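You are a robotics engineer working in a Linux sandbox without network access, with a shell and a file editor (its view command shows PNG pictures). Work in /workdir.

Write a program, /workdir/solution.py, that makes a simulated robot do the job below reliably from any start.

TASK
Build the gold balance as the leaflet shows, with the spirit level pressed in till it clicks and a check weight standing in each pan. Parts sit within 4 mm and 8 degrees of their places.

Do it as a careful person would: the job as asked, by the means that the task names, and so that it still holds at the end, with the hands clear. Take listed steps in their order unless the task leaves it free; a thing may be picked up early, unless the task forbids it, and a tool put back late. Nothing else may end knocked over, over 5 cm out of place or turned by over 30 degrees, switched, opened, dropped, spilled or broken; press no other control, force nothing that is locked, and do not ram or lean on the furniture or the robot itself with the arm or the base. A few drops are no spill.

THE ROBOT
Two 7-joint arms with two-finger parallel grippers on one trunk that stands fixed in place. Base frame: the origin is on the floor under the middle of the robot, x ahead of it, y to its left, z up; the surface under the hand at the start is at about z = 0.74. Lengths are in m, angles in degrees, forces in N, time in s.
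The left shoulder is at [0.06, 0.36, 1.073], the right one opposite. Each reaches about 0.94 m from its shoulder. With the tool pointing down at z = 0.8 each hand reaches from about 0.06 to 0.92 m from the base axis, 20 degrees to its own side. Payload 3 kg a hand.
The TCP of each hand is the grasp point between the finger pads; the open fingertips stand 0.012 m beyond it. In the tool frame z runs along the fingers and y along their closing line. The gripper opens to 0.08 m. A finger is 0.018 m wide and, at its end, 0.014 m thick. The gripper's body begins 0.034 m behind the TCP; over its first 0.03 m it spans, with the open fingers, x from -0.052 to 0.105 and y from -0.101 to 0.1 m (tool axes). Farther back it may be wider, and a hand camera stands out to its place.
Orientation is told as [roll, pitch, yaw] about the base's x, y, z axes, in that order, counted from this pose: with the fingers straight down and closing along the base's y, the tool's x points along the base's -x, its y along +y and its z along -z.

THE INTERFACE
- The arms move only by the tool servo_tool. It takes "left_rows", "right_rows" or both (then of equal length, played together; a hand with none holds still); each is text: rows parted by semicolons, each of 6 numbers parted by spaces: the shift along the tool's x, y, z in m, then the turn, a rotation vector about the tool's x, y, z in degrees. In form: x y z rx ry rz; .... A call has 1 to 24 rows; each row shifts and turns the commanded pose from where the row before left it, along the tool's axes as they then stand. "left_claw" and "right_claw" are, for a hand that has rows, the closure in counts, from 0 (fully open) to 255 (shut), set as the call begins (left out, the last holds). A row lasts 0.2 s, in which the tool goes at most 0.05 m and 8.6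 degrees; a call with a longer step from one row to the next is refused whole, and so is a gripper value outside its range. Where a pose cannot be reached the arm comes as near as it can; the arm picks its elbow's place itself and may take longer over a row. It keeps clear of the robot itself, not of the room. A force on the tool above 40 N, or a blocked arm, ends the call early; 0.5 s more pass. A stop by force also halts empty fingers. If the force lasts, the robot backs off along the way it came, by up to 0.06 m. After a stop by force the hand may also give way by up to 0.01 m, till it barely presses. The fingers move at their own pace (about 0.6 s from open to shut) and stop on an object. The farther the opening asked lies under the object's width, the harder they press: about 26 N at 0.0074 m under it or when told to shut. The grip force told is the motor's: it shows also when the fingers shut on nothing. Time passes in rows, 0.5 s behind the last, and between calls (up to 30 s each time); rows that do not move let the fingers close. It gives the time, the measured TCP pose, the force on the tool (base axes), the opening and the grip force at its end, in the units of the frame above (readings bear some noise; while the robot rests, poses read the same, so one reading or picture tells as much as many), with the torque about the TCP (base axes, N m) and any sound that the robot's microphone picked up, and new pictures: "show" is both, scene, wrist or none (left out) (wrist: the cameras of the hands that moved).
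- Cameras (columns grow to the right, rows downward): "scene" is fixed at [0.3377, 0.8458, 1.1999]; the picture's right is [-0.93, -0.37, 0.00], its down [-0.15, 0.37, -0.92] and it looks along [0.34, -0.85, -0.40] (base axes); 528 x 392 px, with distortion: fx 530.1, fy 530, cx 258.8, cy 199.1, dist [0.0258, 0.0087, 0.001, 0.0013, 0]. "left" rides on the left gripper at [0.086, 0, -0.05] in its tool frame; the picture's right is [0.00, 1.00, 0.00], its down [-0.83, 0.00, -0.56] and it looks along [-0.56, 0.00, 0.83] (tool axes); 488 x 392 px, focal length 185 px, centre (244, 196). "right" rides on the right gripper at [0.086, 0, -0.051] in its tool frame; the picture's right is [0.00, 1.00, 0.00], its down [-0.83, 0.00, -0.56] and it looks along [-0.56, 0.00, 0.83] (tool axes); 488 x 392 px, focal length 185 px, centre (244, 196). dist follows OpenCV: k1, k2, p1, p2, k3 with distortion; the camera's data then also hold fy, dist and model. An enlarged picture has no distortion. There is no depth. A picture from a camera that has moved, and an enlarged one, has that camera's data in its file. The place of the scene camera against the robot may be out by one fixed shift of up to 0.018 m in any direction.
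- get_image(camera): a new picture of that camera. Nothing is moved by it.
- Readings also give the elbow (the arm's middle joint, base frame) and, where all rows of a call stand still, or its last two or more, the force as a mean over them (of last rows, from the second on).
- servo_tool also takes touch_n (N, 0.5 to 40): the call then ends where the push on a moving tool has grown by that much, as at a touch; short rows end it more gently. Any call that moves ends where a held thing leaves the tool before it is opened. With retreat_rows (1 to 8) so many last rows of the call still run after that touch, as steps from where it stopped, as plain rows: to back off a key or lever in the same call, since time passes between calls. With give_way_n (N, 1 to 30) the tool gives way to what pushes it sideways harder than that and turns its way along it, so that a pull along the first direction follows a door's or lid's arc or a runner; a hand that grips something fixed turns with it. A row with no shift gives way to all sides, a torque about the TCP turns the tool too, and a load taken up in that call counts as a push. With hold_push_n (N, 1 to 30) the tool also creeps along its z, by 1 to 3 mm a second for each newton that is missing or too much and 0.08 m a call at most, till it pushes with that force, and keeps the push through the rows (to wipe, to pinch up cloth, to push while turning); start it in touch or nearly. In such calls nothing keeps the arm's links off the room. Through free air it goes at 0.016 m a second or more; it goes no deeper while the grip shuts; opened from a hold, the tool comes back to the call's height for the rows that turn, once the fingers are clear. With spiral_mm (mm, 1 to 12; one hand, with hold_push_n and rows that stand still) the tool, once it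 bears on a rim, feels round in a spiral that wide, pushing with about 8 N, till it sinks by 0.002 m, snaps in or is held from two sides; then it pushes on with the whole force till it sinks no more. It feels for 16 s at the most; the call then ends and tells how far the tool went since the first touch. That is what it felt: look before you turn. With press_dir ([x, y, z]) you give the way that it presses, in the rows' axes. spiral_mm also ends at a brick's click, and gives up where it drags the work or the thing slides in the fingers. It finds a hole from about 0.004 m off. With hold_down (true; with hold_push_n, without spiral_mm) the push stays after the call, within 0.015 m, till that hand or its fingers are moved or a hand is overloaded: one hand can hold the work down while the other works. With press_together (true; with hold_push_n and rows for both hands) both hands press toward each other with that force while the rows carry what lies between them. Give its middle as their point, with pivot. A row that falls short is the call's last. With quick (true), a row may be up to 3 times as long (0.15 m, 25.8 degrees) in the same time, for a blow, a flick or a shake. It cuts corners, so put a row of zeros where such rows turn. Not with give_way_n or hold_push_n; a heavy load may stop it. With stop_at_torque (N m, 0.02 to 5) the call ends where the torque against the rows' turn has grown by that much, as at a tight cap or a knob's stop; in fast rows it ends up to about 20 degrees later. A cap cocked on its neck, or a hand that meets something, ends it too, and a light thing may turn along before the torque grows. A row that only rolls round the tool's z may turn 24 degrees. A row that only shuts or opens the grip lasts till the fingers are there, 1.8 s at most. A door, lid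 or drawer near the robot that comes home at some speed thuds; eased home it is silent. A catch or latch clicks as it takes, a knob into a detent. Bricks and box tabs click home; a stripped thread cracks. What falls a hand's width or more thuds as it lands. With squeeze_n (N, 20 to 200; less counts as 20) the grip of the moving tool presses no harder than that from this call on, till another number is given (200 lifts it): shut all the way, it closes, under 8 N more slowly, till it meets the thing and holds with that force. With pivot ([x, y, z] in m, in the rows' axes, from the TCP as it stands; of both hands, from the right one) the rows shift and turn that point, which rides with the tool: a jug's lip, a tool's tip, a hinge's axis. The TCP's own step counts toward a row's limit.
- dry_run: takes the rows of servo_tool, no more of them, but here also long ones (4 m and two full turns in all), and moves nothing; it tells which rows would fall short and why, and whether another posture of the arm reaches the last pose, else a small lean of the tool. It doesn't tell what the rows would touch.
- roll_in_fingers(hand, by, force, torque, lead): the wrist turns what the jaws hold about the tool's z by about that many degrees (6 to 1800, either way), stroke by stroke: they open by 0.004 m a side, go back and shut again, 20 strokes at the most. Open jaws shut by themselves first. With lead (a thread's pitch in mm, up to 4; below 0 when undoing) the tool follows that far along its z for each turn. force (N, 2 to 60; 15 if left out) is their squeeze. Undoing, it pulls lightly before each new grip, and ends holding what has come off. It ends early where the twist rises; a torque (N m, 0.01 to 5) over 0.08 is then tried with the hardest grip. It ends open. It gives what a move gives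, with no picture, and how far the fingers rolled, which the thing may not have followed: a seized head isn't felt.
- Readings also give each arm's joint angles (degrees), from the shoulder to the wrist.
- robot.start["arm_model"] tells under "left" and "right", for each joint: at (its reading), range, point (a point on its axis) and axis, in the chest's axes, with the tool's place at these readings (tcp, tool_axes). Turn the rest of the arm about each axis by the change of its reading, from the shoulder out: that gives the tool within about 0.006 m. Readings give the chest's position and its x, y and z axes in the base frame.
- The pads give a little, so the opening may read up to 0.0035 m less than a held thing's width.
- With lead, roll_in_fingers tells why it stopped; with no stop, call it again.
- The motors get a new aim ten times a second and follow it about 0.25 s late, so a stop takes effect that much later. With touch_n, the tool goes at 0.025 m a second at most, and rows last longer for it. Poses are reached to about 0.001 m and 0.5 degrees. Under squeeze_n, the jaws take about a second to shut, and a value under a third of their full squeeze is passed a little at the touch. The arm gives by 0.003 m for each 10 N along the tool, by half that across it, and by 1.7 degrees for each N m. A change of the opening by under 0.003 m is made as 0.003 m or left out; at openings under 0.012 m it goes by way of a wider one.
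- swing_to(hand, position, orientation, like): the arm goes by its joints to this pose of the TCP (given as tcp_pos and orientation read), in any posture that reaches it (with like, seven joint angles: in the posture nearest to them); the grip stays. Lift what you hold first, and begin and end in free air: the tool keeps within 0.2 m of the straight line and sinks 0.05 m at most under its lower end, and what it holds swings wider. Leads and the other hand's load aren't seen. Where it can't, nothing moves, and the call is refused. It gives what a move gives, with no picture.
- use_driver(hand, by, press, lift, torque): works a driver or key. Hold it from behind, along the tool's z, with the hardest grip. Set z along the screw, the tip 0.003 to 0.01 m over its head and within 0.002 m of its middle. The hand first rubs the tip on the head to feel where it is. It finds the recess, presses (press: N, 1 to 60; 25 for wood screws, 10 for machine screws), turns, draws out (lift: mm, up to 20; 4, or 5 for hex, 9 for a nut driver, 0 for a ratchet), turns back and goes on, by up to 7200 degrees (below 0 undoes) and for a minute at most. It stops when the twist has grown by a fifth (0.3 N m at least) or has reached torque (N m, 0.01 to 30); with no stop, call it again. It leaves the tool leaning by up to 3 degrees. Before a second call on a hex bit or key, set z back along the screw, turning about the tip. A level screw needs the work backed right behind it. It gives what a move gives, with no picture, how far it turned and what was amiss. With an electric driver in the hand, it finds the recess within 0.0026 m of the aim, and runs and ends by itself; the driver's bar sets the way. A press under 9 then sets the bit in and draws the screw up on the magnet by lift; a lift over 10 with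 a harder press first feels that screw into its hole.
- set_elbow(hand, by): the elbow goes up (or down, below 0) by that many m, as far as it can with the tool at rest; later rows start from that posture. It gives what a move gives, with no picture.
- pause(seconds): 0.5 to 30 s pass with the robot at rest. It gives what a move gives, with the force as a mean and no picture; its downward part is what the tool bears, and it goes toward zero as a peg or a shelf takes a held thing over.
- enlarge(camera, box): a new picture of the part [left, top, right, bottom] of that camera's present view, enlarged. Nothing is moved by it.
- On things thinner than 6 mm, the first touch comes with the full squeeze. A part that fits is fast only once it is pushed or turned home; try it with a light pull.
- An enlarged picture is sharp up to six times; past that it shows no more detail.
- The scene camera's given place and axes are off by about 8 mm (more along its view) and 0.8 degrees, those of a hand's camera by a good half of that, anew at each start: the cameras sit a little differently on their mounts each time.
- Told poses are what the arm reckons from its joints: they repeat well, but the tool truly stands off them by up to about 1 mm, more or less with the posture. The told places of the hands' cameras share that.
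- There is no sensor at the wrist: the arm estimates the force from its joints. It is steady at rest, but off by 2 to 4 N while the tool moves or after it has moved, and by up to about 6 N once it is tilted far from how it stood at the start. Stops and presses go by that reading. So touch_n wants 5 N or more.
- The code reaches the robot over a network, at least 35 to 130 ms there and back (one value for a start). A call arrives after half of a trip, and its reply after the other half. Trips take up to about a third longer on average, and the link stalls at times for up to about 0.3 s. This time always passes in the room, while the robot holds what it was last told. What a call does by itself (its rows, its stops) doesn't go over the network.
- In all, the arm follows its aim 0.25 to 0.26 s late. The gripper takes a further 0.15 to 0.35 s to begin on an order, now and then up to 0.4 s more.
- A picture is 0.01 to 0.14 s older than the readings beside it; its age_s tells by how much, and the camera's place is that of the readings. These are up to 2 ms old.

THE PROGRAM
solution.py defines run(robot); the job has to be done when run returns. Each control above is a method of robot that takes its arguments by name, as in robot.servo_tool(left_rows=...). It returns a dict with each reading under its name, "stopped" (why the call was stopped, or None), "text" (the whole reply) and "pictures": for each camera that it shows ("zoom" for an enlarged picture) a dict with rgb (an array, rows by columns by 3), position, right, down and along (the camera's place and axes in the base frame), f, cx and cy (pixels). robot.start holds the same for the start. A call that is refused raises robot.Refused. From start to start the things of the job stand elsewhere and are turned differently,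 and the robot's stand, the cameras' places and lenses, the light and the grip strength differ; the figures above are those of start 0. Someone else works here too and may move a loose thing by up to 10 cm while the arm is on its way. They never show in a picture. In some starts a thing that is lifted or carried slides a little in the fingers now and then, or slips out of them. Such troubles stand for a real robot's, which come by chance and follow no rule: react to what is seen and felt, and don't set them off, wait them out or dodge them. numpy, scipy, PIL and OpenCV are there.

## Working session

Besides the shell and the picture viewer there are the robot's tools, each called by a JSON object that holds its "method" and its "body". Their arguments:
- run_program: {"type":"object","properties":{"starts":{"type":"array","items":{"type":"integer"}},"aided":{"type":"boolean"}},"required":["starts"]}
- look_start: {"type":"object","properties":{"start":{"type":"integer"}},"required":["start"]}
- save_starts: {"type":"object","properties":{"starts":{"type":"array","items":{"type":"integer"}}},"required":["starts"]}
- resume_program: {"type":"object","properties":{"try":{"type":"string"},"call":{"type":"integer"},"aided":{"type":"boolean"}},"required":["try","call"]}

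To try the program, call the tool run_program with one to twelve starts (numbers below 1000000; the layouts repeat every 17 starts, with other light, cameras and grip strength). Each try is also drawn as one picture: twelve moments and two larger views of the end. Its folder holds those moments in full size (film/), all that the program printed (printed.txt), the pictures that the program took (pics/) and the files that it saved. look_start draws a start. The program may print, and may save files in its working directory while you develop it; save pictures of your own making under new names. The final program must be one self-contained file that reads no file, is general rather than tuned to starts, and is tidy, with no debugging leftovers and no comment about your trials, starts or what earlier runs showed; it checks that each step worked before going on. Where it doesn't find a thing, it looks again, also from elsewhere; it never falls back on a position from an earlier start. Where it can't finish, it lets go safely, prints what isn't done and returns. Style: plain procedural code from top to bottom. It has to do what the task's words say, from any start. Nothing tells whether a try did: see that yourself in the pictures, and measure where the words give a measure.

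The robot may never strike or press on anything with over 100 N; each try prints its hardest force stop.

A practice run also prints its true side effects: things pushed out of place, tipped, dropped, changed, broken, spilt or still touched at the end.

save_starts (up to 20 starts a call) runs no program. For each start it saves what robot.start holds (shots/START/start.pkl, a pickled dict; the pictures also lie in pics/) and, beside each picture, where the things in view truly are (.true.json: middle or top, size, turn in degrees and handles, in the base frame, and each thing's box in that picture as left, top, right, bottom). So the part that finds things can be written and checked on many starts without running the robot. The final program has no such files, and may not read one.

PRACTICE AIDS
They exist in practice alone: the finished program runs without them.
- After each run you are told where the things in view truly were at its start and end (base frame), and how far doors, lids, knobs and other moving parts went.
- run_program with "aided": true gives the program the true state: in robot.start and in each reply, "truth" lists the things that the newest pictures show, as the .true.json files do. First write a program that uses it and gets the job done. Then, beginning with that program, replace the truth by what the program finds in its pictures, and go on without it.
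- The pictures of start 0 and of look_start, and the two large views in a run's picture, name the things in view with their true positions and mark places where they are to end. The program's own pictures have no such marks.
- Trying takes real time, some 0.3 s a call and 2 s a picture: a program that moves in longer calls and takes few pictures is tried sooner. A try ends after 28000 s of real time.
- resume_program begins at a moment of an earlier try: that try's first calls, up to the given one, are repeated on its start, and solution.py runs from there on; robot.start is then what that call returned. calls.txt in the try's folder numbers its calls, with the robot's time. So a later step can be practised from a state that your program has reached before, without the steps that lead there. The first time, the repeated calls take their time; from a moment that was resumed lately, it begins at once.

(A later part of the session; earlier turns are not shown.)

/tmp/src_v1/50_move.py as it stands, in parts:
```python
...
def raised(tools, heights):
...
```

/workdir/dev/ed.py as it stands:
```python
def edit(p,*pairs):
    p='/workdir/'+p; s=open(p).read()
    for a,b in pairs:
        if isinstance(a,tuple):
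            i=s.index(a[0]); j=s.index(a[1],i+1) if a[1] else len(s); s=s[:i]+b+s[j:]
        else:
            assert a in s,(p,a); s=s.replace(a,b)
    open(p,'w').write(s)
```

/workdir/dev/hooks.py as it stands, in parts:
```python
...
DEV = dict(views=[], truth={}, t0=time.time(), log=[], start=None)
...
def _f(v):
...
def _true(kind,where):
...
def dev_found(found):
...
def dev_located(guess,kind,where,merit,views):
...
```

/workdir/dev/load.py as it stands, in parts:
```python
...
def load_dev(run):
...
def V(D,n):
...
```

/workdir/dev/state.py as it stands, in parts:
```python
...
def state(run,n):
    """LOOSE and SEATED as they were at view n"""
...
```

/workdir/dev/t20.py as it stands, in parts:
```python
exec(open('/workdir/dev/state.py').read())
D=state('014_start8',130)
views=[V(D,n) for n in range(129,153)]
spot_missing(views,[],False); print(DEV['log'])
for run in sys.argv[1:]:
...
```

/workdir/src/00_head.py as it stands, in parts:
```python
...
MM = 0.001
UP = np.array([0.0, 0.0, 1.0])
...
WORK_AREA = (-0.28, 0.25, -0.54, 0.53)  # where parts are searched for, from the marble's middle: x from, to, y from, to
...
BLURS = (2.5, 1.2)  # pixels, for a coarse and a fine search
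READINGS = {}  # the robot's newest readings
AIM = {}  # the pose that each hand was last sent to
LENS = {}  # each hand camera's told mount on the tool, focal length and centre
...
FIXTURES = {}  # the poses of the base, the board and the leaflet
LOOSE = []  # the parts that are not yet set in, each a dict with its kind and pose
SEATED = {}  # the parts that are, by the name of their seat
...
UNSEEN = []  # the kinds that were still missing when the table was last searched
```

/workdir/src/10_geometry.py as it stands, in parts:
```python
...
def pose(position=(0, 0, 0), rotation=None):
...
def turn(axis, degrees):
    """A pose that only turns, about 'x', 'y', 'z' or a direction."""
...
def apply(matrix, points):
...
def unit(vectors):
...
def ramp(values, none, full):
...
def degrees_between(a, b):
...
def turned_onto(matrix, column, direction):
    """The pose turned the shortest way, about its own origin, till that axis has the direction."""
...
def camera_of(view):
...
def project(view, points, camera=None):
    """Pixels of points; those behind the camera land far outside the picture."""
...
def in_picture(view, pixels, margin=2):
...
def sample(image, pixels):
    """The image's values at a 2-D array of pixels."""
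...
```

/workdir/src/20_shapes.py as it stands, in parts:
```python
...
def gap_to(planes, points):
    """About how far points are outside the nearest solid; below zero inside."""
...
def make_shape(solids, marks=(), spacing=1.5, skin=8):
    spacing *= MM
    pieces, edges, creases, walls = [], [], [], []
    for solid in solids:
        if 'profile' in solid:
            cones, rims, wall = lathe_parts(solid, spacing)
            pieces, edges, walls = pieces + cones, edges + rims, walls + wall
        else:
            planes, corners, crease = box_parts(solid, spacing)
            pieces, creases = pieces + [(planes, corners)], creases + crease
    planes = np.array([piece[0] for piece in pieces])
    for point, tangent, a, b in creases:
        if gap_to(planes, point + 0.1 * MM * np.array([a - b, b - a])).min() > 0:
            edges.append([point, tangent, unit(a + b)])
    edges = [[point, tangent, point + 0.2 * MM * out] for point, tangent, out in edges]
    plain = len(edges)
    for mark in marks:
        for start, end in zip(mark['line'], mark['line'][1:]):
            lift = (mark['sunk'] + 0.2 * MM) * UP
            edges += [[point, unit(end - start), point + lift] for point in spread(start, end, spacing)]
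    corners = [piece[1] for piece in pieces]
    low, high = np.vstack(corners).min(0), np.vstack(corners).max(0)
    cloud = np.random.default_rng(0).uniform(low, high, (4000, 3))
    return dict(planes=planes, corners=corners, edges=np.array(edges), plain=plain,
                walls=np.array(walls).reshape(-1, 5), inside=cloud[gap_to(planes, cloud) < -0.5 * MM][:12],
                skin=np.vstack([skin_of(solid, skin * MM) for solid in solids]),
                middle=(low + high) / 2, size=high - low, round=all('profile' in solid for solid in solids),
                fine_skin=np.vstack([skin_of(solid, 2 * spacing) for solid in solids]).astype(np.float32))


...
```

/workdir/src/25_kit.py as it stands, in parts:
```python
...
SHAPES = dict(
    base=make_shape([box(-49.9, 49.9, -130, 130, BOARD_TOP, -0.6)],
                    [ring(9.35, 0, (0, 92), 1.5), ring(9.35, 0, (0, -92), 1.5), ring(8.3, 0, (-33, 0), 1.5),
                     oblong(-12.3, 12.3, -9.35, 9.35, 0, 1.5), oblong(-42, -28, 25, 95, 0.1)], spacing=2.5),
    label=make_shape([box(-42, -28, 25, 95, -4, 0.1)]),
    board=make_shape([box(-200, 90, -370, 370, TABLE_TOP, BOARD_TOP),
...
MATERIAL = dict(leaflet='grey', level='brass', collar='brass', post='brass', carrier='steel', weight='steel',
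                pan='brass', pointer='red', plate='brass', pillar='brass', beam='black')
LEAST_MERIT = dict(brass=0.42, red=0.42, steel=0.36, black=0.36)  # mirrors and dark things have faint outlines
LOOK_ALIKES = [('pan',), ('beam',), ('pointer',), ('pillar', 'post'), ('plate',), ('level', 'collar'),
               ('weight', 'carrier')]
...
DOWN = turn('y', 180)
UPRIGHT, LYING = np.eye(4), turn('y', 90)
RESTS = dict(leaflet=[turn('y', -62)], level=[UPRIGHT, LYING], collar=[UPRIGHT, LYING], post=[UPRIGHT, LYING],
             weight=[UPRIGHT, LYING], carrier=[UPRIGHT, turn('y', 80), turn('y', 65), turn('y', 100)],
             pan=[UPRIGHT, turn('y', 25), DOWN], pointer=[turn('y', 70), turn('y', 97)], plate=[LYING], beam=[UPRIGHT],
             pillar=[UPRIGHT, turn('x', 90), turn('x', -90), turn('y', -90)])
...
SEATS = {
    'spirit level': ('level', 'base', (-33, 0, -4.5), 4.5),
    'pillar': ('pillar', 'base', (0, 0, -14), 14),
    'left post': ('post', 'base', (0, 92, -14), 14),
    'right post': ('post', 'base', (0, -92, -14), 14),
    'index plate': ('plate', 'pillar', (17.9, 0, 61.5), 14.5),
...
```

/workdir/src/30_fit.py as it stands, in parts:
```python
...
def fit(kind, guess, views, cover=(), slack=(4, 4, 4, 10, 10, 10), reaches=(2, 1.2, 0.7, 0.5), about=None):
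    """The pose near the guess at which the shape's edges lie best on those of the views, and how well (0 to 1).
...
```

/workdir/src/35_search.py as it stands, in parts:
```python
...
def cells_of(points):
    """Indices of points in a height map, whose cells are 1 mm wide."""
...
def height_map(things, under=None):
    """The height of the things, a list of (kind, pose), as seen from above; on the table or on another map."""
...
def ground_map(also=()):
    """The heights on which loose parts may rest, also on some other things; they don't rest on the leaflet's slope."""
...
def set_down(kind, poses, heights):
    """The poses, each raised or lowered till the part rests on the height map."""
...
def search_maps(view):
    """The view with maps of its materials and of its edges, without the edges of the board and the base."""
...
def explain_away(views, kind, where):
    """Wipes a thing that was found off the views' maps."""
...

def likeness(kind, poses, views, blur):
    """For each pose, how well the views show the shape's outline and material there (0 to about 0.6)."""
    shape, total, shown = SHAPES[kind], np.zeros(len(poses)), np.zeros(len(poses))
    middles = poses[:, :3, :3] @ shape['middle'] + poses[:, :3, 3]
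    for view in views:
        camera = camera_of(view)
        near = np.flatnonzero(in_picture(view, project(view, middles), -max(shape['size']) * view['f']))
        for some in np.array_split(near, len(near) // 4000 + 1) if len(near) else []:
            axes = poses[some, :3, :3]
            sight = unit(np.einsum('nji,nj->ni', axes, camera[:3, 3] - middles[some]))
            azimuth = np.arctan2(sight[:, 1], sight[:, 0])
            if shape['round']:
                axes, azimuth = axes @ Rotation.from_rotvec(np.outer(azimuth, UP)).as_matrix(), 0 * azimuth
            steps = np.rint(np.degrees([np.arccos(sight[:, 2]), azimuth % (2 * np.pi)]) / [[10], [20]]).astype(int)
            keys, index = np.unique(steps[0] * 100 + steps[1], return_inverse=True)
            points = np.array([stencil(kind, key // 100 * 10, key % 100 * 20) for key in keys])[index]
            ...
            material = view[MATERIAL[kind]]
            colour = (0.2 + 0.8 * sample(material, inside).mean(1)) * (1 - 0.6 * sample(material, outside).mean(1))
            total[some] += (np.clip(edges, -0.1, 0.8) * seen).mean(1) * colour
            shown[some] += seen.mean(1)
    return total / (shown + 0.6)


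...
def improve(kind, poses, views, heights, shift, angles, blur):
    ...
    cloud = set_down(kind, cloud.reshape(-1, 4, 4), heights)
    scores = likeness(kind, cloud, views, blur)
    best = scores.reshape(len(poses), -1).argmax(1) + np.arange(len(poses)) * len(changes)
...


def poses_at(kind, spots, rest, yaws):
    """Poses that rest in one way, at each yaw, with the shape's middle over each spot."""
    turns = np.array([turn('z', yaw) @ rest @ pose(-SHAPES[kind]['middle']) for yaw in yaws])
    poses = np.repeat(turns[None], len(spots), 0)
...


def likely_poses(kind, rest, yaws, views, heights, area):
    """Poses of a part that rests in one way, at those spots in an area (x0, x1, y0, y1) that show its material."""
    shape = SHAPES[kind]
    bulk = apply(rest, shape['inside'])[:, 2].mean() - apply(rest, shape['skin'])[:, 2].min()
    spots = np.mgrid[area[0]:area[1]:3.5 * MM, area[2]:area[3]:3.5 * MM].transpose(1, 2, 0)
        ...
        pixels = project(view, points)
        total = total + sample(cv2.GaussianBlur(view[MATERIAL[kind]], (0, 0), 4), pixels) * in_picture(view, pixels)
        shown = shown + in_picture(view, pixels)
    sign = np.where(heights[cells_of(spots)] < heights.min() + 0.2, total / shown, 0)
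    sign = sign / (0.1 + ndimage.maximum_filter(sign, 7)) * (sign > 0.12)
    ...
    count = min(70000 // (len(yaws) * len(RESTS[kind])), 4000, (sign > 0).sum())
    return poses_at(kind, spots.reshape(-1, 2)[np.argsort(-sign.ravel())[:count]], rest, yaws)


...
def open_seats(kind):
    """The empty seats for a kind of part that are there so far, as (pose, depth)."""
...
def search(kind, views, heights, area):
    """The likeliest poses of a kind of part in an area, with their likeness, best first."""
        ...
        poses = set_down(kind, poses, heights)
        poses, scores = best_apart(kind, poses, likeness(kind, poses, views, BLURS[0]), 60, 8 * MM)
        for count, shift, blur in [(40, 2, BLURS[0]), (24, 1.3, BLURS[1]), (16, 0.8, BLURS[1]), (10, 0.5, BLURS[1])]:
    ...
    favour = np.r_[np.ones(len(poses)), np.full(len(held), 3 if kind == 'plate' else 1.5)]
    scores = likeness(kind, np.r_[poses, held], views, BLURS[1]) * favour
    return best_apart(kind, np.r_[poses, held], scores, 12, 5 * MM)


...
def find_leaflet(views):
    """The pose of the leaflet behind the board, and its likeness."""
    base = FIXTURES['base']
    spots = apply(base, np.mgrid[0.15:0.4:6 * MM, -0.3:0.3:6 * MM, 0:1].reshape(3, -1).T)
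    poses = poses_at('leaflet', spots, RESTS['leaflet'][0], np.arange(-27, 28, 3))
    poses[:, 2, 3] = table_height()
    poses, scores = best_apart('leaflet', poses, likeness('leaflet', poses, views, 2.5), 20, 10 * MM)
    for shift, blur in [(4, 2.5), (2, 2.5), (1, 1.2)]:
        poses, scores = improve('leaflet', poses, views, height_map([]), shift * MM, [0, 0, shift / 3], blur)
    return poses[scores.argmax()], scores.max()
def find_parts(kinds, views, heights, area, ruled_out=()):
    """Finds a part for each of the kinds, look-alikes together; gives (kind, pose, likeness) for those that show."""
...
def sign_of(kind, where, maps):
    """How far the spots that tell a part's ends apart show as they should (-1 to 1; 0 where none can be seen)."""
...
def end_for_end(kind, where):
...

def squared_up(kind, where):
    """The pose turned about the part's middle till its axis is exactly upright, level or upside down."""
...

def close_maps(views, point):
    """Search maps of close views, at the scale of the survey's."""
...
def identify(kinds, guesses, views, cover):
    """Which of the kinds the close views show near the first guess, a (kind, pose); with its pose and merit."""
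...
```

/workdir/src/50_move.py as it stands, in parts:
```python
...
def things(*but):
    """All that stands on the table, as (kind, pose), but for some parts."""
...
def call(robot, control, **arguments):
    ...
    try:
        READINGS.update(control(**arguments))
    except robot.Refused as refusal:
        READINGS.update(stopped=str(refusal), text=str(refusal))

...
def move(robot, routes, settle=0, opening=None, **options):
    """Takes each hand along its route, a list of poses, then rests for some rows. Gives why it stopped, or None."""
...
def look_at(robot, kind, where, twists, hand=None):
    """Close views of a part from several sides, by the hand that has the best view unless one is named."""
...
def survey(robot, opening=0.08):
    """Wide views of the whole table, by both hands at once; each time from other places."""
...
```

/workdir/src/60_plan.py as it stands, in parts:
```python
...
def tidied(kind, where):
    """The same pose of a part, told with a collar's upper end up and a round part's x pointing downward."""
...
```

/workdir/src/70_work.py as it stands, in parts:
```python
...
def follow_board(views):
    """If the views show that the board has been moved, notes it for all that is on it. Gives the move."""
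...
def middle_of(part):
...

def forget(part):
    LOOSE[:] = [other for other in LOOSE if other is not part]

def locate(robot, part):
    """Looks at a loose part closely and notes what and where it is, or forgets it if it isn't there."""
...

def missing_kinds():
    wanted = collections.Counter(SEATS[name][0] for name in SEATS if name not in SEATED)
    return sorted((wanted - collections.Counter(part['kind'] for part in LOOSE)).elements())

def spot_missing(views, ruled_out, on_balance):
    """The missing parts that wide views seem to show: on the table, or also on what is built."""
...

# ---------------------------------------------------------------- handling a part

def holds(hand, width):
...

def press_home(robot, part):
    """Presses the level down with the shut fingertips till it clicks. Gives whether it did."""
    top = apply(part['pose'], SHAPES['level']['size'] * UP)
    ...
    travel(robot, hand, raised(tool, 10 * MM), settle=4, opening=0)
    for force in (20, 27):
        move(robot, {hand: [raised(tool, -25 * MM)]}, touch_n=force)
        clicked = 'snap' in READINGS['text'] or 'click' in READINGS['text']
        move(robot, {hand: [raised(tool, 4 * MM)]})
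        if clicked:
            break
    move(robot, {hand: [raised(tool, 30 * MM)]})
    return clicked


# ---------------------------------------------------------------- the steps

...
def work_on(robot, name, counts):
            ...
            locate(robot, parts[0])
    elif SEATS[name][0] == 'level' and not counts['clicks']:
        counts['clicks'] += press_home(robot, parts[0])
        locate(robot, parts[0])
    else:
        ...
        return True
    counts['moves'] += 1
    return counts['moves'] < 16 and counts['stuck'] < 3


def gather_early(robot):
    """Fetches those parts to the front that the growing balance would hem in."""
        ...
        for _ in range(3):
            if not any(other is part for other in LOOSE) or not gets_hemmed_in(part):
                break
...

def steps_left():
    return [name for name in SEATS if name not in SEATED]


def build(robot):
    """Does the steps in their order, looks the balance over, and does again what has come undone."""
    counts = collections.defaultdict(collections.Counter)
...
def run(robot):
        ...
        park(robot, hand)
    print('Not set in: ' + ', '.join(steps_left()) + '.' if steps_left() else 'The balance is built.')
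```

View /tmp/v1.png

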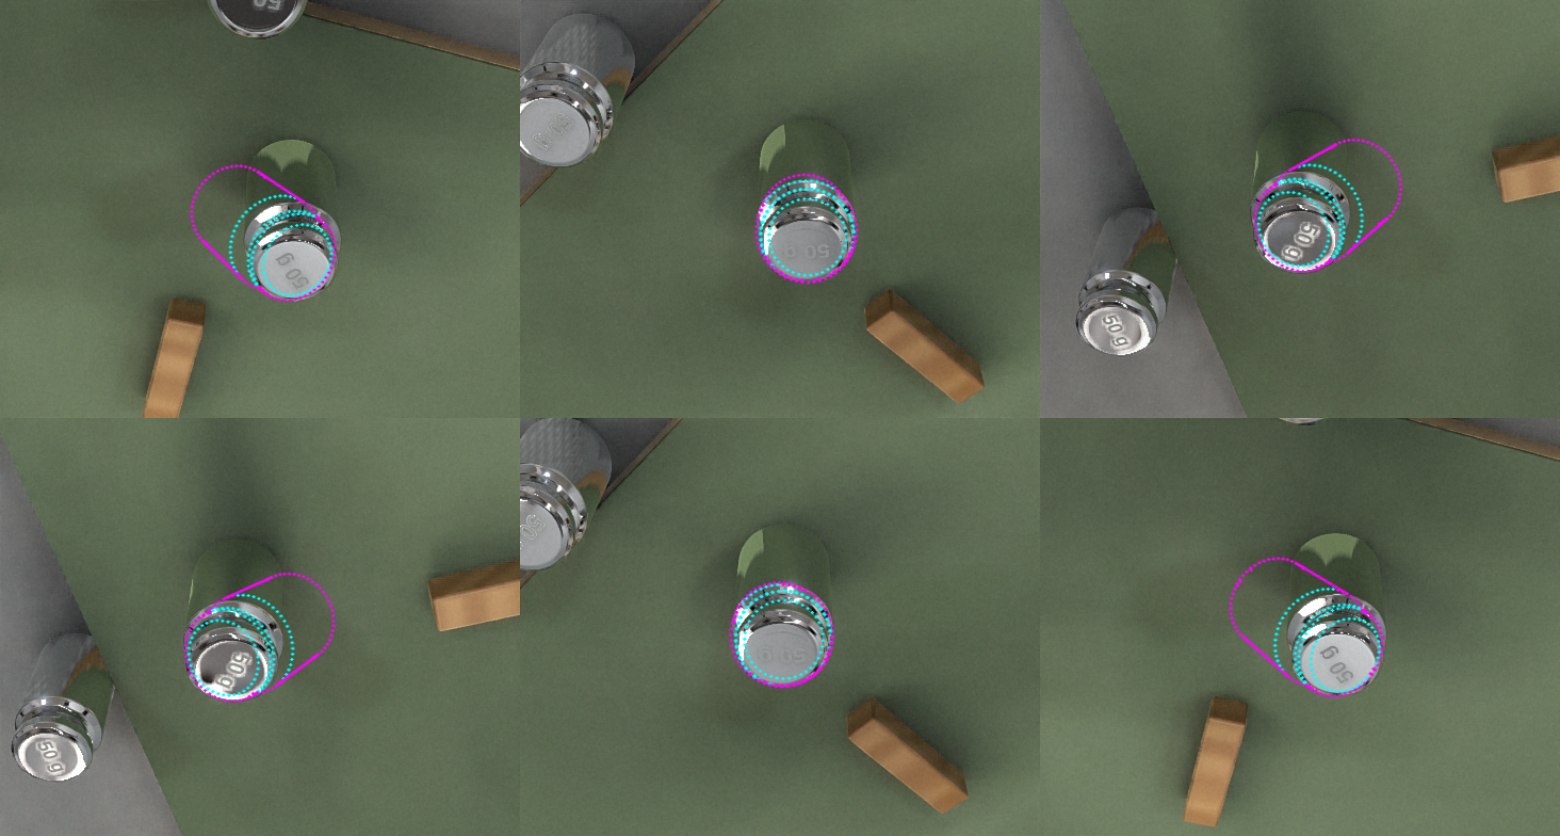

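View /tmp/v.png

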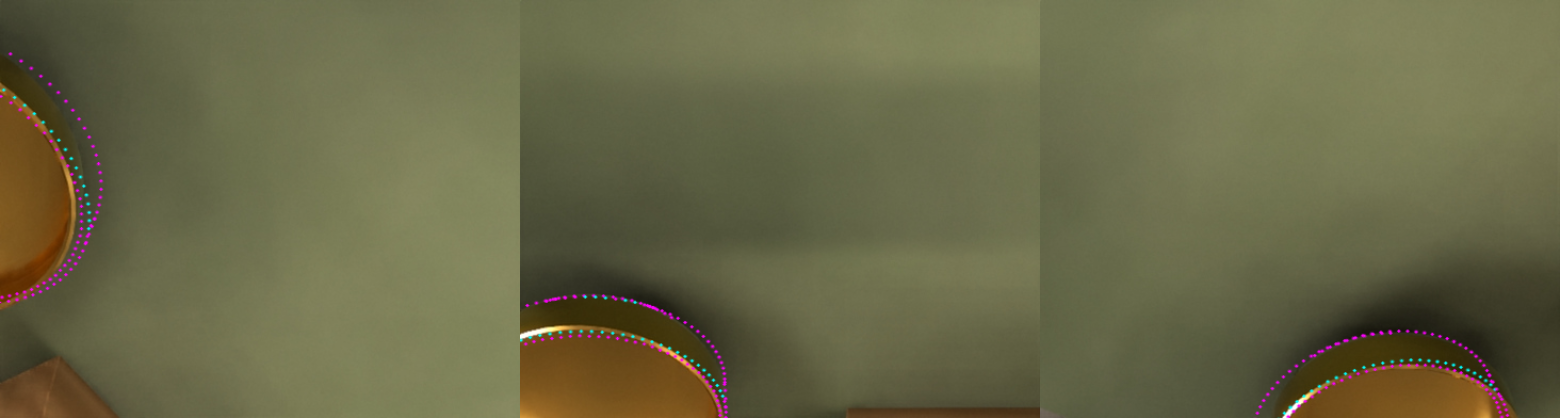

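```bash
cd /workdir && cat > /tmp/t21.py <<'EOF'
exec(open('/workdir/dev/state.py').read())
D=load_dev('015_start21'); SEATED.clear(); LOOSE.clear()
views=[V(D,n) for n in range(24)]
maps=[search_maps(v) for v in views]
D4=pickle.load(open('/workdir/runs/014_start4/dev.pkl','rb'))
T=[v['located'][2] for v in D4['views'] if 'located' in v and v['located'][1]=='carrier' and abs(v['located'][2][1,3]+0.188)<0.02][0]
print(_f(T), likeness('carrier',T[None],maps,1.2), likeness('carrier',T[None],maps,2.5))
ims=[]
for n,v in enumerate(maps):
    px=project(v,apply(T,SHAPES['carrier']['middle']))
    if in_picture(v,px,-10):
        print(n,px,likeness('carrier',T[None],[v],1.2)*1.6)
        u,w=px.astype(int)
        def cut(im): return cv2.resize(cv2.getRectSubPix(im,(110,110),(float(u),float(w))),(220,220))
        ims.append(np.vstack([cut(v['rgb']),cut(cv2.cvtColor((v['steel']*255).astype(np.uint8),cv2.COLOR_GRAY2RGB))]))
cv2.imwrite('/tmp/v.png',np.hstack(ims)[...,::-1])
FIXTURES['leaflet']=find_leaflet(maps)[0]; explain_away(maps,'leaflet',FIXTURES['leaflet'])
P,S=search('carrier',maps,ground_map(),np.repeat(FIXTURES['base'][:2, 3], 2) + WORK_AREA)
for q,s in zip(P,S): print(_f(apply(q,SHAPES['carrier']['middle'])*1000),_f(q[:3,2]),round(s,3))
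print(_f(FIXTURES['leaflet']))
EOF
python /tmp/t21.py
```

```text
Traceback (most recent call last):
  File "/tmp/t21.py", line 6, in <module>
    T=[v['located'][2] for v in D4['views'] if 'located' in v and v['located'][1]=='carrier' and abs(v['located'][2][1,3]+0.188)<0.02][0]
      ~~~~~~~~~~~~~~~~~~~~~~~~~~~~~~~~~~~~~~~~~~~~~~~~~~~~~~~~~~~~~~~~~~~~~~~~~~~~~~~~~~~~~~~~~~~~~~~~~~~~~~~~~~~~~~~~~~~~~~~~~~~~~~~~^^^
IndexError: list index out of range
```

View /tmp/v.png

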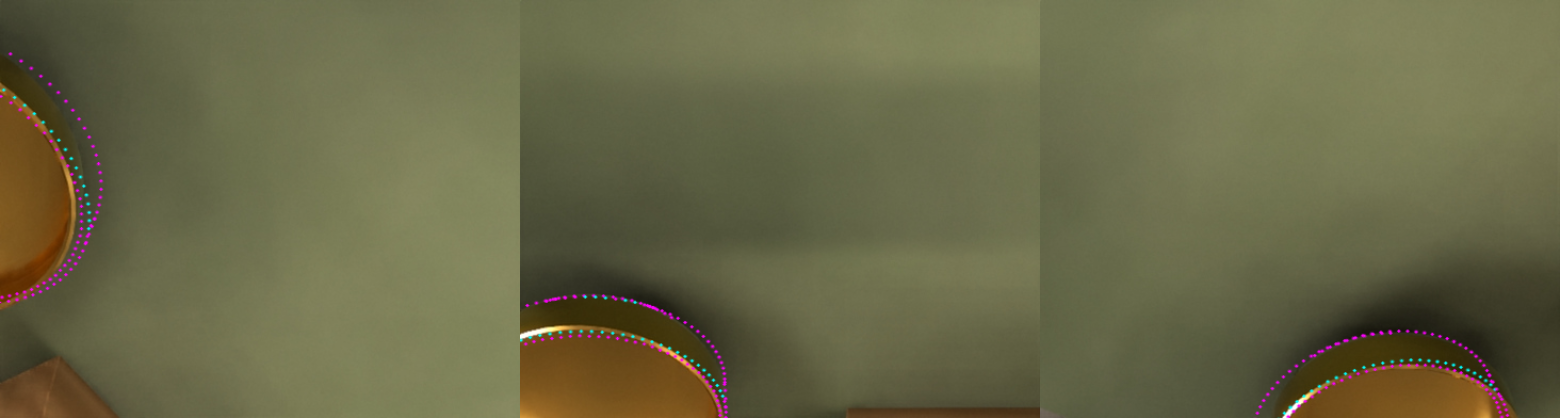

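```bash
cd /workdir && grep -n "carrier carrier" runs/014_start4/log.txt | head -4; sed -i "s/abs(v\['located'\]\[2\]\[1,3\]+0.188)<0.02/abs(apply(v['located'][2],SHAPES['carrier']['middle'])[1]+0.188)<0.02/" /tmp/t21.py && python /tmp/t21.py
```

```text
8:located@41 right carrier carrier 0.59 [741.7 -236.0 755.8] err[0.67 -0.04 -0.21] tilt 79/80
9:located@44 right carrier carrier 0.57 [732.1 -188.3 755.4] err[0.08 -0.30 -0.57] tilt 79/80
159:located@148 right carrier carrier 0.49 [548.4 -43.6 755.5] err[0.43 0.41 -0.48] tilt 80/80
175:located@153 left carrier carrier 0.66 [677.8 153.8 831.0] err[0.79 -0.16 0.04] tilt 0/1
<[733.1 -163.8 750.8] [67.2 52.2 -66.2]> [0.1] [0.14]
9 [482.01 333.79] [0.14]
11 [356.4  333.16] [0.07]
13 [231.53 332.91] [0.03]
15 [106.81 333.66] [0.03]
17 [37.03 84.11] [0.2]
19 [223.99  84.13] [0.18]
21 [411.98  83.83] [0.12]
[741.5 -235.7 756.3] [-0.83 0.53 0.16] 0.192
[738.6 -234.2 758.4] [-0.82 0.48 0.31] 0.137
[565.4 -20.9 766.3] [-0.40 -0.66 0.64] 0.112
[569.9 -20.3 762.8] [-0.56 -0.66 0.50] 0.109
[566.3 144.8 765.1] [-0.41 0.69 0.59] 0.105
[512.4 -99.1 773.3] [-0.30 -0.11 0.95] 0.105
[563.0 140.2 766.9] [-0.11 0.93 0.34] 0.1
[603.1 244.5 790.0] [-0.09 0.17 0.98] 0.097
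[559.6 -14.6 759.5] [0.08 -0.99 -0.06] 0.097
[559.6 139.5 760.4] [0.09 1.00 -0.00] 0.094
[702.6 -128.7 777.2] [0.00 -0.00 1.00] 0.004
[702.6 -176.7 777.2] [0.00 -0.00 1.00] 0.004
<[867.7 27.8 741.2] [-0.32 -62.0 -0.53]>
```

View /tmp/v.png

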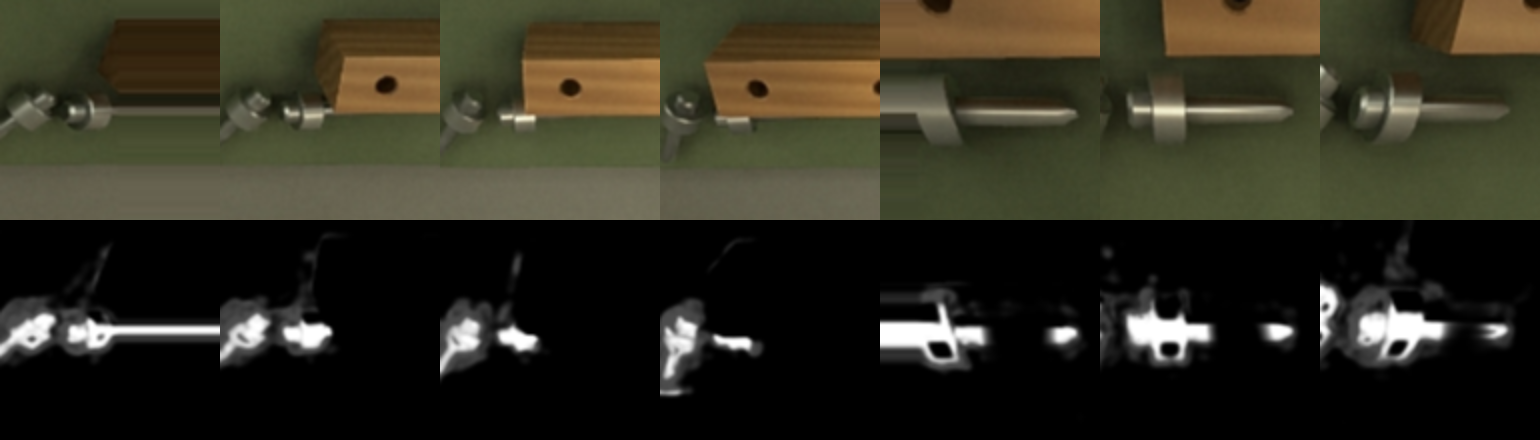

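```bash
cd /workdir && python - <<'EOF'
exec(open('/workdir/dev/ed.py').read())
edit('src/35_search.py',
("def likeness(kind, poses, views, blur):",'''def in_sight(points, eye, heights):
    """How far points can be seen from the eye, past what the height map holds (0.15 to 1)."""
    rays = points + np.array([12, 24, 36, 50])[:, None, None] * MM * unit(eye - points)
    return 1 - 0.85 * ramp((heights[cells_of(rays)] - rays[..., 2]).max(0), -2 * MM, 2 * MM)


def likeness(kind, poses, views, heights, blur):'''),
("""            total[some] += (np.clip(edges, -0.1, 0.8) * seen).mean(1) * colour
""","""            seen = seen * in_sight(middles[some], camera[:3, 3], heights)[:, None]
            total[some] += (np.clip(edges, -0.1, 0.8) * seen).mean(1) * colour
"""),
("likeness(kind, cloud, views, blur)","likeness(kind, cloud, views, heights, blur)"),
("likeness(kind, poses, views, BLURS[0])","likeness(kind, poses, views, heights, BLURS[0])"),
("likeness(kind, np.r_[poses, held], views, BLURS[1])","likeness(kind, np.r_[poses, held], views, heights, BLURS[1])"),
("    base = FIXTURES['base']\n    spots = apply(base, np.mgrid[0.15","    base, table = FIXTURES['base'], height_map([])\n    spots = apply(base, np.mgrid[0.15"),
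("likeness('leaflet', poses, views, 2.5)","likeness('leaflet', poses, views, table, 2.5)"),
("views, height_map([]), shift * MM","views, table, shift * MM"),
(("def squared_up(","def close_maps("),'''def squared_up(kind, where, share=0.5):
    """The pose turned till the part's axis is exactly upright, level or upside down, about that share of its height."""
    pivot, axis = share * SHAPES[kind]['size'] * UP, where[:3, 2]
    direction = UP * np.sign(axis[2]) if abs(axis[2]) > 0.7 else unit(axis * [1, 1, 0])
    return turned_onto(where @ pose(pivot), 2, direction) @ pose(-pivot)


def unrest(kind, where, heights):
    """How surely (0 to 1) a part couldn't stay tilted like that, with nothing near to lean on."""
    rows, cols = cells_of(apply(where, SHAPES[kind]['skin']))
    if np.ptp(heights[max(rows.min() - 3, 0):rows.max() + 4, max(cols.min() - 3, 0):cols.max() + 4]) > 1.5 * MM:
        return 0
    tilts = np.array([degrees_between(one[:3, 2], UP) for one in (where, UPRIGHT, DOWN, *RESTS[kind])])
    return ramp(abs(tilts[1:] - tilts[0]).min(), 8, 16)


def best_fit(guesses, views, maps, cover):
    """Fits each guess, a (kind, pose), to close views, and then poses near the best. Gives kind, pose and merit."""
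    results, heights = [], height_map(cover)

    def fitted(kind, guess, reaches):
        where, quality = fit(kind, guess, views, cover, reaches=reaches)
        results.append((kind, where, quality + 0.15 * sign_of(kind, where, maps) - 0.1 * unrest(kind, where, heights)))
        return where, quality

    def try_out(kind, guess):
        where, quality = fitted(kind, guess, (2.5, 1.3, 0.7, 0.5))
        if quality > 0.3:
            others = [squared_up(kind, where, share) for share in (0, 1) if unrest(kind, where, heights)]
            for other in others + [end_for_end(kind, where)] * (kind in ('level', 'post', 'plate', 'weight')):
                fitted(kind, other, (1.3, 0.7, 0.5))

    for kind, guess in guesses:
        try_out(kind, guess)
    for axis, lean in itertools.product('yx', (4, -4)):
        kind, where, merit = max(results, key=lambda result: result[2])
        if merit < 0.85:
            try_out(guesses[0][0], guesses[0][1] @ turn(axis, lean))
            try_out(kind, where @ turn(axis, lean))
            try_out(kind, where @ pose((0, 0, lean * 0.75 * MM)) @ turn(axis, lean / 2))
    return max(results, key=lambda result: result[2])


'''))
edit('src/70_work.py',
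(("def locate(","def missing_kinds("),'''def is_printed(part):
    """Whether what was taken for a part lies in the leaflet's sheet, and so is only a drawing."""
    x, y, z = apply(inv(FIXTURES['leaflet']) @ part['pose'], SHAPES[part['kind']]['skin']).T
    return ((x > -10 * MM) & (abs(y) < SHAPES['leaflet']['size'][1] / 2) & (z < 0)).mean() > 0.25


def locate(robot, part, again=True):
    """Looks at a loose part closely and notes what and where it is, or forgets it if it isn't there."""
    kind, where, merit, looked_at = part['kind'], part['pose'], 0, middle_of(part)
    guesses = [(kind, where)] + [(kind, seat) for seat, _ in open_seats(kind) if norm((seat - where)[:2, 3]) < 15 * MM]
    views, cover = look_at(robot, kind, where, (-60, 0, 60), part.get('hand')), things(part)
    if views and 'hand' in part:
        kind, where, merit = best_fit(guesses, views, close_maps(views, looked_at), cover)
    if views and merit < 0.52:
        kind, where, merit = identify(next(group for group in LOOK_ALIKES if kind in group), guesses, views, cover)
    dev_located(guesses[0], kind, where, merit, views)  #dev
    part.update(kind=kind, pose=tidied(kind, where), margin=merit - LEAST_MERIT[MATERIAL[kind]])
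    if again and part['margin'] > -0.1 and norm(middle_of(part) - looked_at) > 22 * MM:
        return locate(robot, part, False)
    there = part['margin'] > 0 and not is_printed(part)
    twins = [other for other in LOOSE if other is not part and norm(middle_of(other) - middle_of(part)) < 6 * MM]
    for gone in twins if there else [part]:
        forget(gone)
    return there


'''),
(("def spot_missing(","# ---------------------------------------------------------------- handling"),'''def spot(kinds, views, ruled_out, on_balance):
    """Parts of these kinds, not known so far, that wide views seem to show: on the table, or also on what is built."""
    maps = [search_maps(view) for view in views]
    FIXTURES['leaflet'] = find_leaflet(maps)[0]
    for kind, where in things():
        if kind not in ('base', 'board'):
            explain_away(maps, kind, where)
    heights = ground_map([(part['kind'], part['pose']) for part in SEATED.values() if on_balance])
    area = np.repeat(FIXTURES['base'][:2, 3], 2) + WORK_AREA
    found = find_parts(kinds, maps, heights, area, ruled_out + [middle_of(part) for part in LOOSE])
    dev_found(found)  #dev
    return [dict(kind=kind, pose=where) for kind, where, _ in found]


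def drop_surplus():
    """Forgets the loose parts that fitted worst, where there are more of a kind than the kit holds."""
    wanted = collections.Counter(SEATS[name][0] for name in steps_left())
    for part in sorted(LOOSE, key=lambda part: -part['margin']):
        wanted[part['kind']] -= 1
        if wanted[part['kind']] < 0:
            forget(part)


def take_stock(robot, attempts, views=None, doubted=()):
    """Searches the table, from other places each time, till all loose parts are known; in these views first.

    For parts that are doubted, or that fit poorly when found, it looks for better ones."""
    ruled_out = []
    for attempt in range(attempts):
        kinds = missing_kinds() + [part['kind'] for part in doubted if attempt < 3 and is_loose(part)]
        if not kinds:
            break
        if attempt == 3:
            alike = [kind for group in LOOK_ALIKES for kind in group if set(group) & set(kinds)]
            LOOSE[:] = [part for part in LOOSE if part['kind'] not in alike]
            kinds, ruled_out = missing_kinds(), ruled_out[1:]
        if attempt or views is None:
            views = survey(robot)
            follow_board(views)
        parts = spot(kinds, views, ruled_out, on_balance=attempt == 2)
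        LOOSE.extend(parts)
        for part in sorted(parts, key=lambda part: middle_of(part)[1]):
            place = middle_of(part)
            if not is_loose(part) or not locate(robot, part):
                ruled_out.append(place)
        drop_surplus()
        doubted = [*doubted, *(part for part in parts if is_loose(part) and part['margin'] < 0.11)]
    UNSEEN[:] = missing_kinds()


'''),
("def forget(part):","def is_loose(part):\n    return any(other is part for other in LOOSE)\n\n\ndef forget(part):"),
("if not any(other is part for other in LOOSE) or not gets","if not is_loose(part) or not gets"),
("def missing_kinds():\n    wanted = collections.Counter(SEATS[name][0] for name in SEATS if name not in SEATED)","def steps_left():\n    return [name for name in SEATS if name not in SEATED]\n\n\ndef missing_kinds():\n    wanted = collections.Counter(SEATS[name][0] for name in steps_left())"),
("def steps_left():\n    return [name for name in SEATS if name not in SEATED]\n\n\ndef build","def build"),
(("    for force in (20, 27):","# ---------------------------------------------------------------- the steps"),'''    for force in (20, 27):
        move(robot, {hand: [raised(tool, -25 * MM)]}, touch_n=force)
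        move(robot, {hand: [raised(tool, 4 * MM)]})
        if level_clicked():
            break
    move(robot, {hand: [raised(tool, 30 * MM)]})


'''),
('''def press_home(robot, part):
    """Presses the level down with the shut fingertips till it clicks. Gives whether it did."""''','''def level_clicked():
    return any('snap' in sound or 'click' in sound for sound in HEARD)


def press_home(robot, part):
    """Presses the level down with the shut fingertips till it clicks."""'''),
("""    elif SEATS[name][0] == 'level' and not counts['clicks']:
        counts['clicks'] += press_home(robot, parts[0])
""","""    elif SEATS[name][0] == 'level' and counts['presses'] < (1 if level_clicked() else 3):
        counts['presses'] += 1
        press_home(robot, parts[0])
"""),
("""    counts['moves'] += 1
""","""    counts['moves'] += 1
    if counts['moves'] == 7 or counts['stuck'] == 1 and not counts['recounts']:
        counts['recounts'] += 1
        take_stock(robot, 2, doubted=parts)
"""),
("""    print('Not set in: '""","""    if not level_clicked():
        print('The spirit level was not heard to click.')
    print('Not set in: '"""))
edit('src/00_head.py',("AIM = {}","HEARD = []  # the sounds that the robot has picked up\nAIM = {}"))
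edit('src/50_move.py',("""        READINGS.update(control(**arguments))
""","""        READINGS.update(control(**arguments))
        HEARD.extend(line for line in READINGS['text'].splitlines() if line.startswith('heard'))
"""))
EOF
sed -i 's/spot_missing(views,\[\],False)/spot(missing_kinds(),views,[],False)/' dev/t20.py
cat > dev/t22.py <<'EOF'
"""replays locate's fitting on the recorded close views"""
exec(open('/workdir/dev/state.py').read())
run=sys.argv[1]; D=load_dev(run)
ns=list(map(int,sys.argv[2:])) or [v['located'][4][0] for v in D['views'] if 'located' in v]
for n in ns:
    last=next(i for i in range(n,n+4) if 'located' in D['views'][i]); guess,kind0,where0,merit0,idx=D['views'][last]['located']
    views=[V(D,i) for i in idx]; cover=[(k,p) for k,p in D['views'][n]['things'] if not (k==guess[0] and abs(p-guess[1]).max()<1e-9)]
    t0=time.time(); group=next(g for g in LOOK_ALIKES if guess[0] in g)
    kind,where,merit=identify(group,[guess],views,cover)
    DEV['last']=D['views'][last]['truth'] or []
    print(n,kind0,round(merit0,2),_true(kind0,where0),'->',kind,round(merit,2),_true(kind,where),'printed' if is_printed(dict(kind=kind,pose=where)) else '','%.1fs'%(time.time()-t0),flush=True)
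EOF
(python dev/t22.py 015_start20 191 195 204 212 224 236 > /tmp/a.txt 2>&1 & python dev/t22.py 015_start21 50 136 41 > /tmp/b.txt 2>&1; wait); cat /tmp/a.txt /tmp/b.txt
(python dev/t20.py 013_start0 013_start1 013_start14 013_start16 013_start2 013_start7 015_start20 015_start25 015_start27 > /tmp/a.txt 2>&1 &  python dev/t20.py 014_start10 014_start11 014_start4 014_start5 014_start8 014_start9 015_start21 015_start29 015_start31 > /tmp/b.txt 2>&1; wait); cat /tmp/a.txt /tmp/b.txt
```

```text
191 weight 0.42 err[4.8 -4.2 0.08] tilt 28/0 -> weight 0.48 err[0.59 0.09 -0.21] tilt 1/0  3.7s
195 weight 0.43 err[4.0 -4.4 1.00] tilt 29/0 -> weight 0.48 err[0.31 -0.04 -0.08] tilt 1/0  4.0s
204 weight 0.43 err[4.2 -2.31 1.22] tilt 28/0 -> weight 0.49 err[0.16 1.15 0.07] tilt 0/0  3.3s
212 weight 0.44 err[5.4 -3.1 0.01] tilt 26/0 -> weight 0.51 err[0.91 0.72 0.12] tilt 0/0  6.3s
224 weight 0.44 err[4.7 -2.68 0.08] tilt 27/0 -> weight 0.5 err[0.08 1.26 0.23] tilt 0/0  5.0s
236 weight 0.53 err[0.24 0.36 -1.55] tilt 1/0 -> weight 0.54 err[0.31 0.40 -1.65] tilt 1/0  3.8s
50 carrier 0.39 err[136.6 175.6 -9.0] tilt 97/80 -> carrier 0.37 err[135.4 174.6 -7.7] tilt 96/80 printed 3.2s
136 carrier 0.42 err[139.7 168.8 -9.0] tilt 100/80 -> carrier 0.42 err[139.7 168.8 -9.0] tilt 100/80 printed 2.6s
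41 carrier 0.61 err[-0.05 -0.64 0.17] tilt 79/80 -> carrier 0.61 err[-0.04 -0.64 0.16] tilt 79/80  4.3s
['found@0 col24(395,234,t18)']
013_start0 15 [] 27s
013_start1 15 [] 24s
013_start14 15 [] 35s
013_start16 15 ['bea14(659,22,t3) d1'] 30s
013_start2 15 [] 31s
013_start7 15 ['car14(779,89,t82) d1'] 33s
015_start20 15 [] 22s
015_start25 15 [] 34s
015_start27 15 [] 34s
['found@0 col24(395,234,t18)']
014_start10 15 [] 23s
014_start11 15 [] 36s
014_start4 15 ['car11(731,-188,t83) d49'] 37s
014_start5 15 ['car15(730,-220,t77) d2'] 31s
014_start8 15 [] 30s
014_start9 15 [] 31s
015_start21 15 ['car10(863,-13,t67) d254'] 27s
015_start29 15 [] 33s
015_start31 15 [] 32s
```

```bash
cd /workdir && cat > /tmp/t21.py <<'EOF'
exec(open('/workdir/dev/state.py').read())
D=load_dev('015_start21'); SEATED.clear(); LOOSE.clear()
views=[V(D,n) for n in range(24)]
maps=[search_maps(v) for v in views]
D4=pickle.load(open('/workdir/runs/014_start4/dev.pkl','rb'))
T=[v['located'][2] for v in D4['views'] if 'located' in v and v['located'][1]=='carrier' and abs(apply(v['located'][2],SHAPES['carrier']['middle'])[1]+0.188)<0.02][0]
FIXTURES['leaflet']=find_leaflet(maps)[0]; explain_away(maps,'leaflet',FIXTURES['leaflet'])
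H=ground_map(); area=np.repeat(FIXTURES['base'][:2, 3], 2) + WORK_AREA
print(_f(T), likeness('carrier',T[None],maps,H,1.2), likeness('carrier',T[None],maps,H,2.5), _f(set_down('carrier',T[None],H)[0]))
c=apply(T,SHAPES['carrier']['middle'])
kind='carrier'; step = min(22.5, np.degrees(14 * MM / max(SHAPES[kind]['size']))); yaws=np.arange(0,360,step)
for rest in RESTS[kind]:
    P=likely_poses(kind,rest,yaws,maps,H,area); m=P[:,:3,:3]@SHAPES[kind]['middle']+P[:,:3,3]
    d=norm((m-c)[:,:2],axis=1); print(len(P),len(P)//len(yaws),d.min())
    P=set_down(kind,P,H); s=likeness(kind,P,maps,H,2.5); print('  best near',s[d<0.012].max(initial=0),'rank',(s>s[d<0.012].max(initial=0)).sum())
EOF
python /tmp/t21.py
```

```text
<[733.1 -163.8 750.8] [67.2 52.2 -66.2]> [0.12] [0.16] <[733.1 -163.8 751.5] [67.2 52.2 -66.2]>
2900 126 0.0024130292271044625
  best near 0.017647179528759806 rank 1206
17480 760 0.006186324296881366
  best near 0.07364243248819828 rank 268
17480 760 0.006446276890667508
  best near 0.07578611396477551 rank 185
17480 760 0.006186324296881366
  best near 0.0648200142115191 rank 515
```

```bash
cd /workdir && python - <<'EOF'
exec(open('/workdir/dev/ed.py').read())
edit('src/20_shapes.py',("""    cloud = np.random.default_rng(0).uniform(low, high, (4000, 3))
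""","""    cloud = np.random.default_rng(0).uniform(low, high, (4000, 3))
    inside = cloud[gap_to(planes, cloud) < -0.5 * MM]
"""),("inside=cloud[gap_to(planes, cloud) < -0.5 * MM][:12],","inside=inside[:12], bulk=inside.mean(0),"))
edit('src/35_search.py',
('''def poses_at(kind, spots, rest, yaws):
    """Poses that rest in one way, at each yaw, with the shape's middle over each spot."""
    turns = np.array([turn('z', yaw) @ rest @ pose(-SHAPES[kind]['middle']) for yaw in yaws])''','''def poses_at(kind, spots, rest, yaws, anchor='middle'):
    """Poses that rest in one way, at each yaw, with the shape's middle (or its bulk) over each spot."""
    turns = np.array([turn('z', yaw) @ rest @ pose(-SHAPES[kind][anchor]) for yaw in yaws])'''),
("bulk = apply(rest, shape['inside'])[:, 2].mean() - apply","bulk = apply(rest, shape['bulk'])[2] - apply"),
("""        total = total + sample(cv2.GaussianBlur(view[MATERIAL[kind]], (0, 0), 4), pixels) * in_picture(view, pixels)
        shown = shown + in_picture(view, pixels)
    sign""","""        seen = in_picture(view, pixels) * in_sight(points, camera_of(view)[:3, 3], heights)
        total = total + sample(cv2.GaussianBlur(view[MATERIAL[kind]], (0, 0), 4), pixels) * seen
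        shown = shown + seen
    sign"""),
("[:count]], rest, yaws)","[:count]], rest, yaws, 'bulk')"),
("    rays = points + np.array([12, 24, 36, 50])[:, None, None] * MM * unit(eye - points)","    rays = points + np.multiply.outer([12, 24, 36, 50], MM * unit(eye - points))"))
EOF
python /tmp/t21.py
(python dev/t20.py 013_start0 013_start1 013_start14 013_start16 013_start2 013_start7 015_start20 015_start25 015_start27 > /tmp/a.txt 2>&1 &  python dev/t20.py 014_start10 014_start11 014_start4 014_start5 014_start8 014_start9 015_start21 015_start29 015_start31 > /tmp/b.txt 2>&1; wait); cat /tmp/a.txt /tmp/b.txt
```

```text
<[733.1 -163.8 750.8] [67.2 52.2 -66.2]> [0.12] [0.16] <[733.1 -163.8 751.5] [67.2 52.2 -66.2]>
2834 123 0.0025254950008081816
  best near 0.017795761727211732 rank 1200
17480 760 0.0018621751329229476
  best near 0.11668905511064967 rank 14
17480 760 0.0010558152502997287
  best near 0.07747980439552311 rank 365
17480 760 0.0018556628950063849
  best near 0.079327183385886 rank 222
['found@0 col24(395,233,t18)']
013_start0 15 [] 39s
013_start1 15 [] 39s
013_start14 15 [] 43s
013_start16 15 ['bea14(659,22,t4) d1'] 43s
013_start2 15 [] 39s
013_start7 15 ['car14(780,89,t83) d2'] 45s
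015_start20 15 [] 41s
015_start25 15 [] 42s
015_start27 15 ['car15(781,-171,t86) d2'] 38s
['found@0 col24(395,233,t18)']
014_start10 15 [] 44s
014_start11 15 [] 43s
014_start4 15 ['car13(518,-106,t44) d258'] 45s
014_start5 15 [] 42s
014_start8 15 [] 40s
014_start9 15 [] 47s
015_start21 15 ['car13(731,-187,t83) d50'] 43s
015_start29 15 [] 40s
015_start31 15 [] 38s
```

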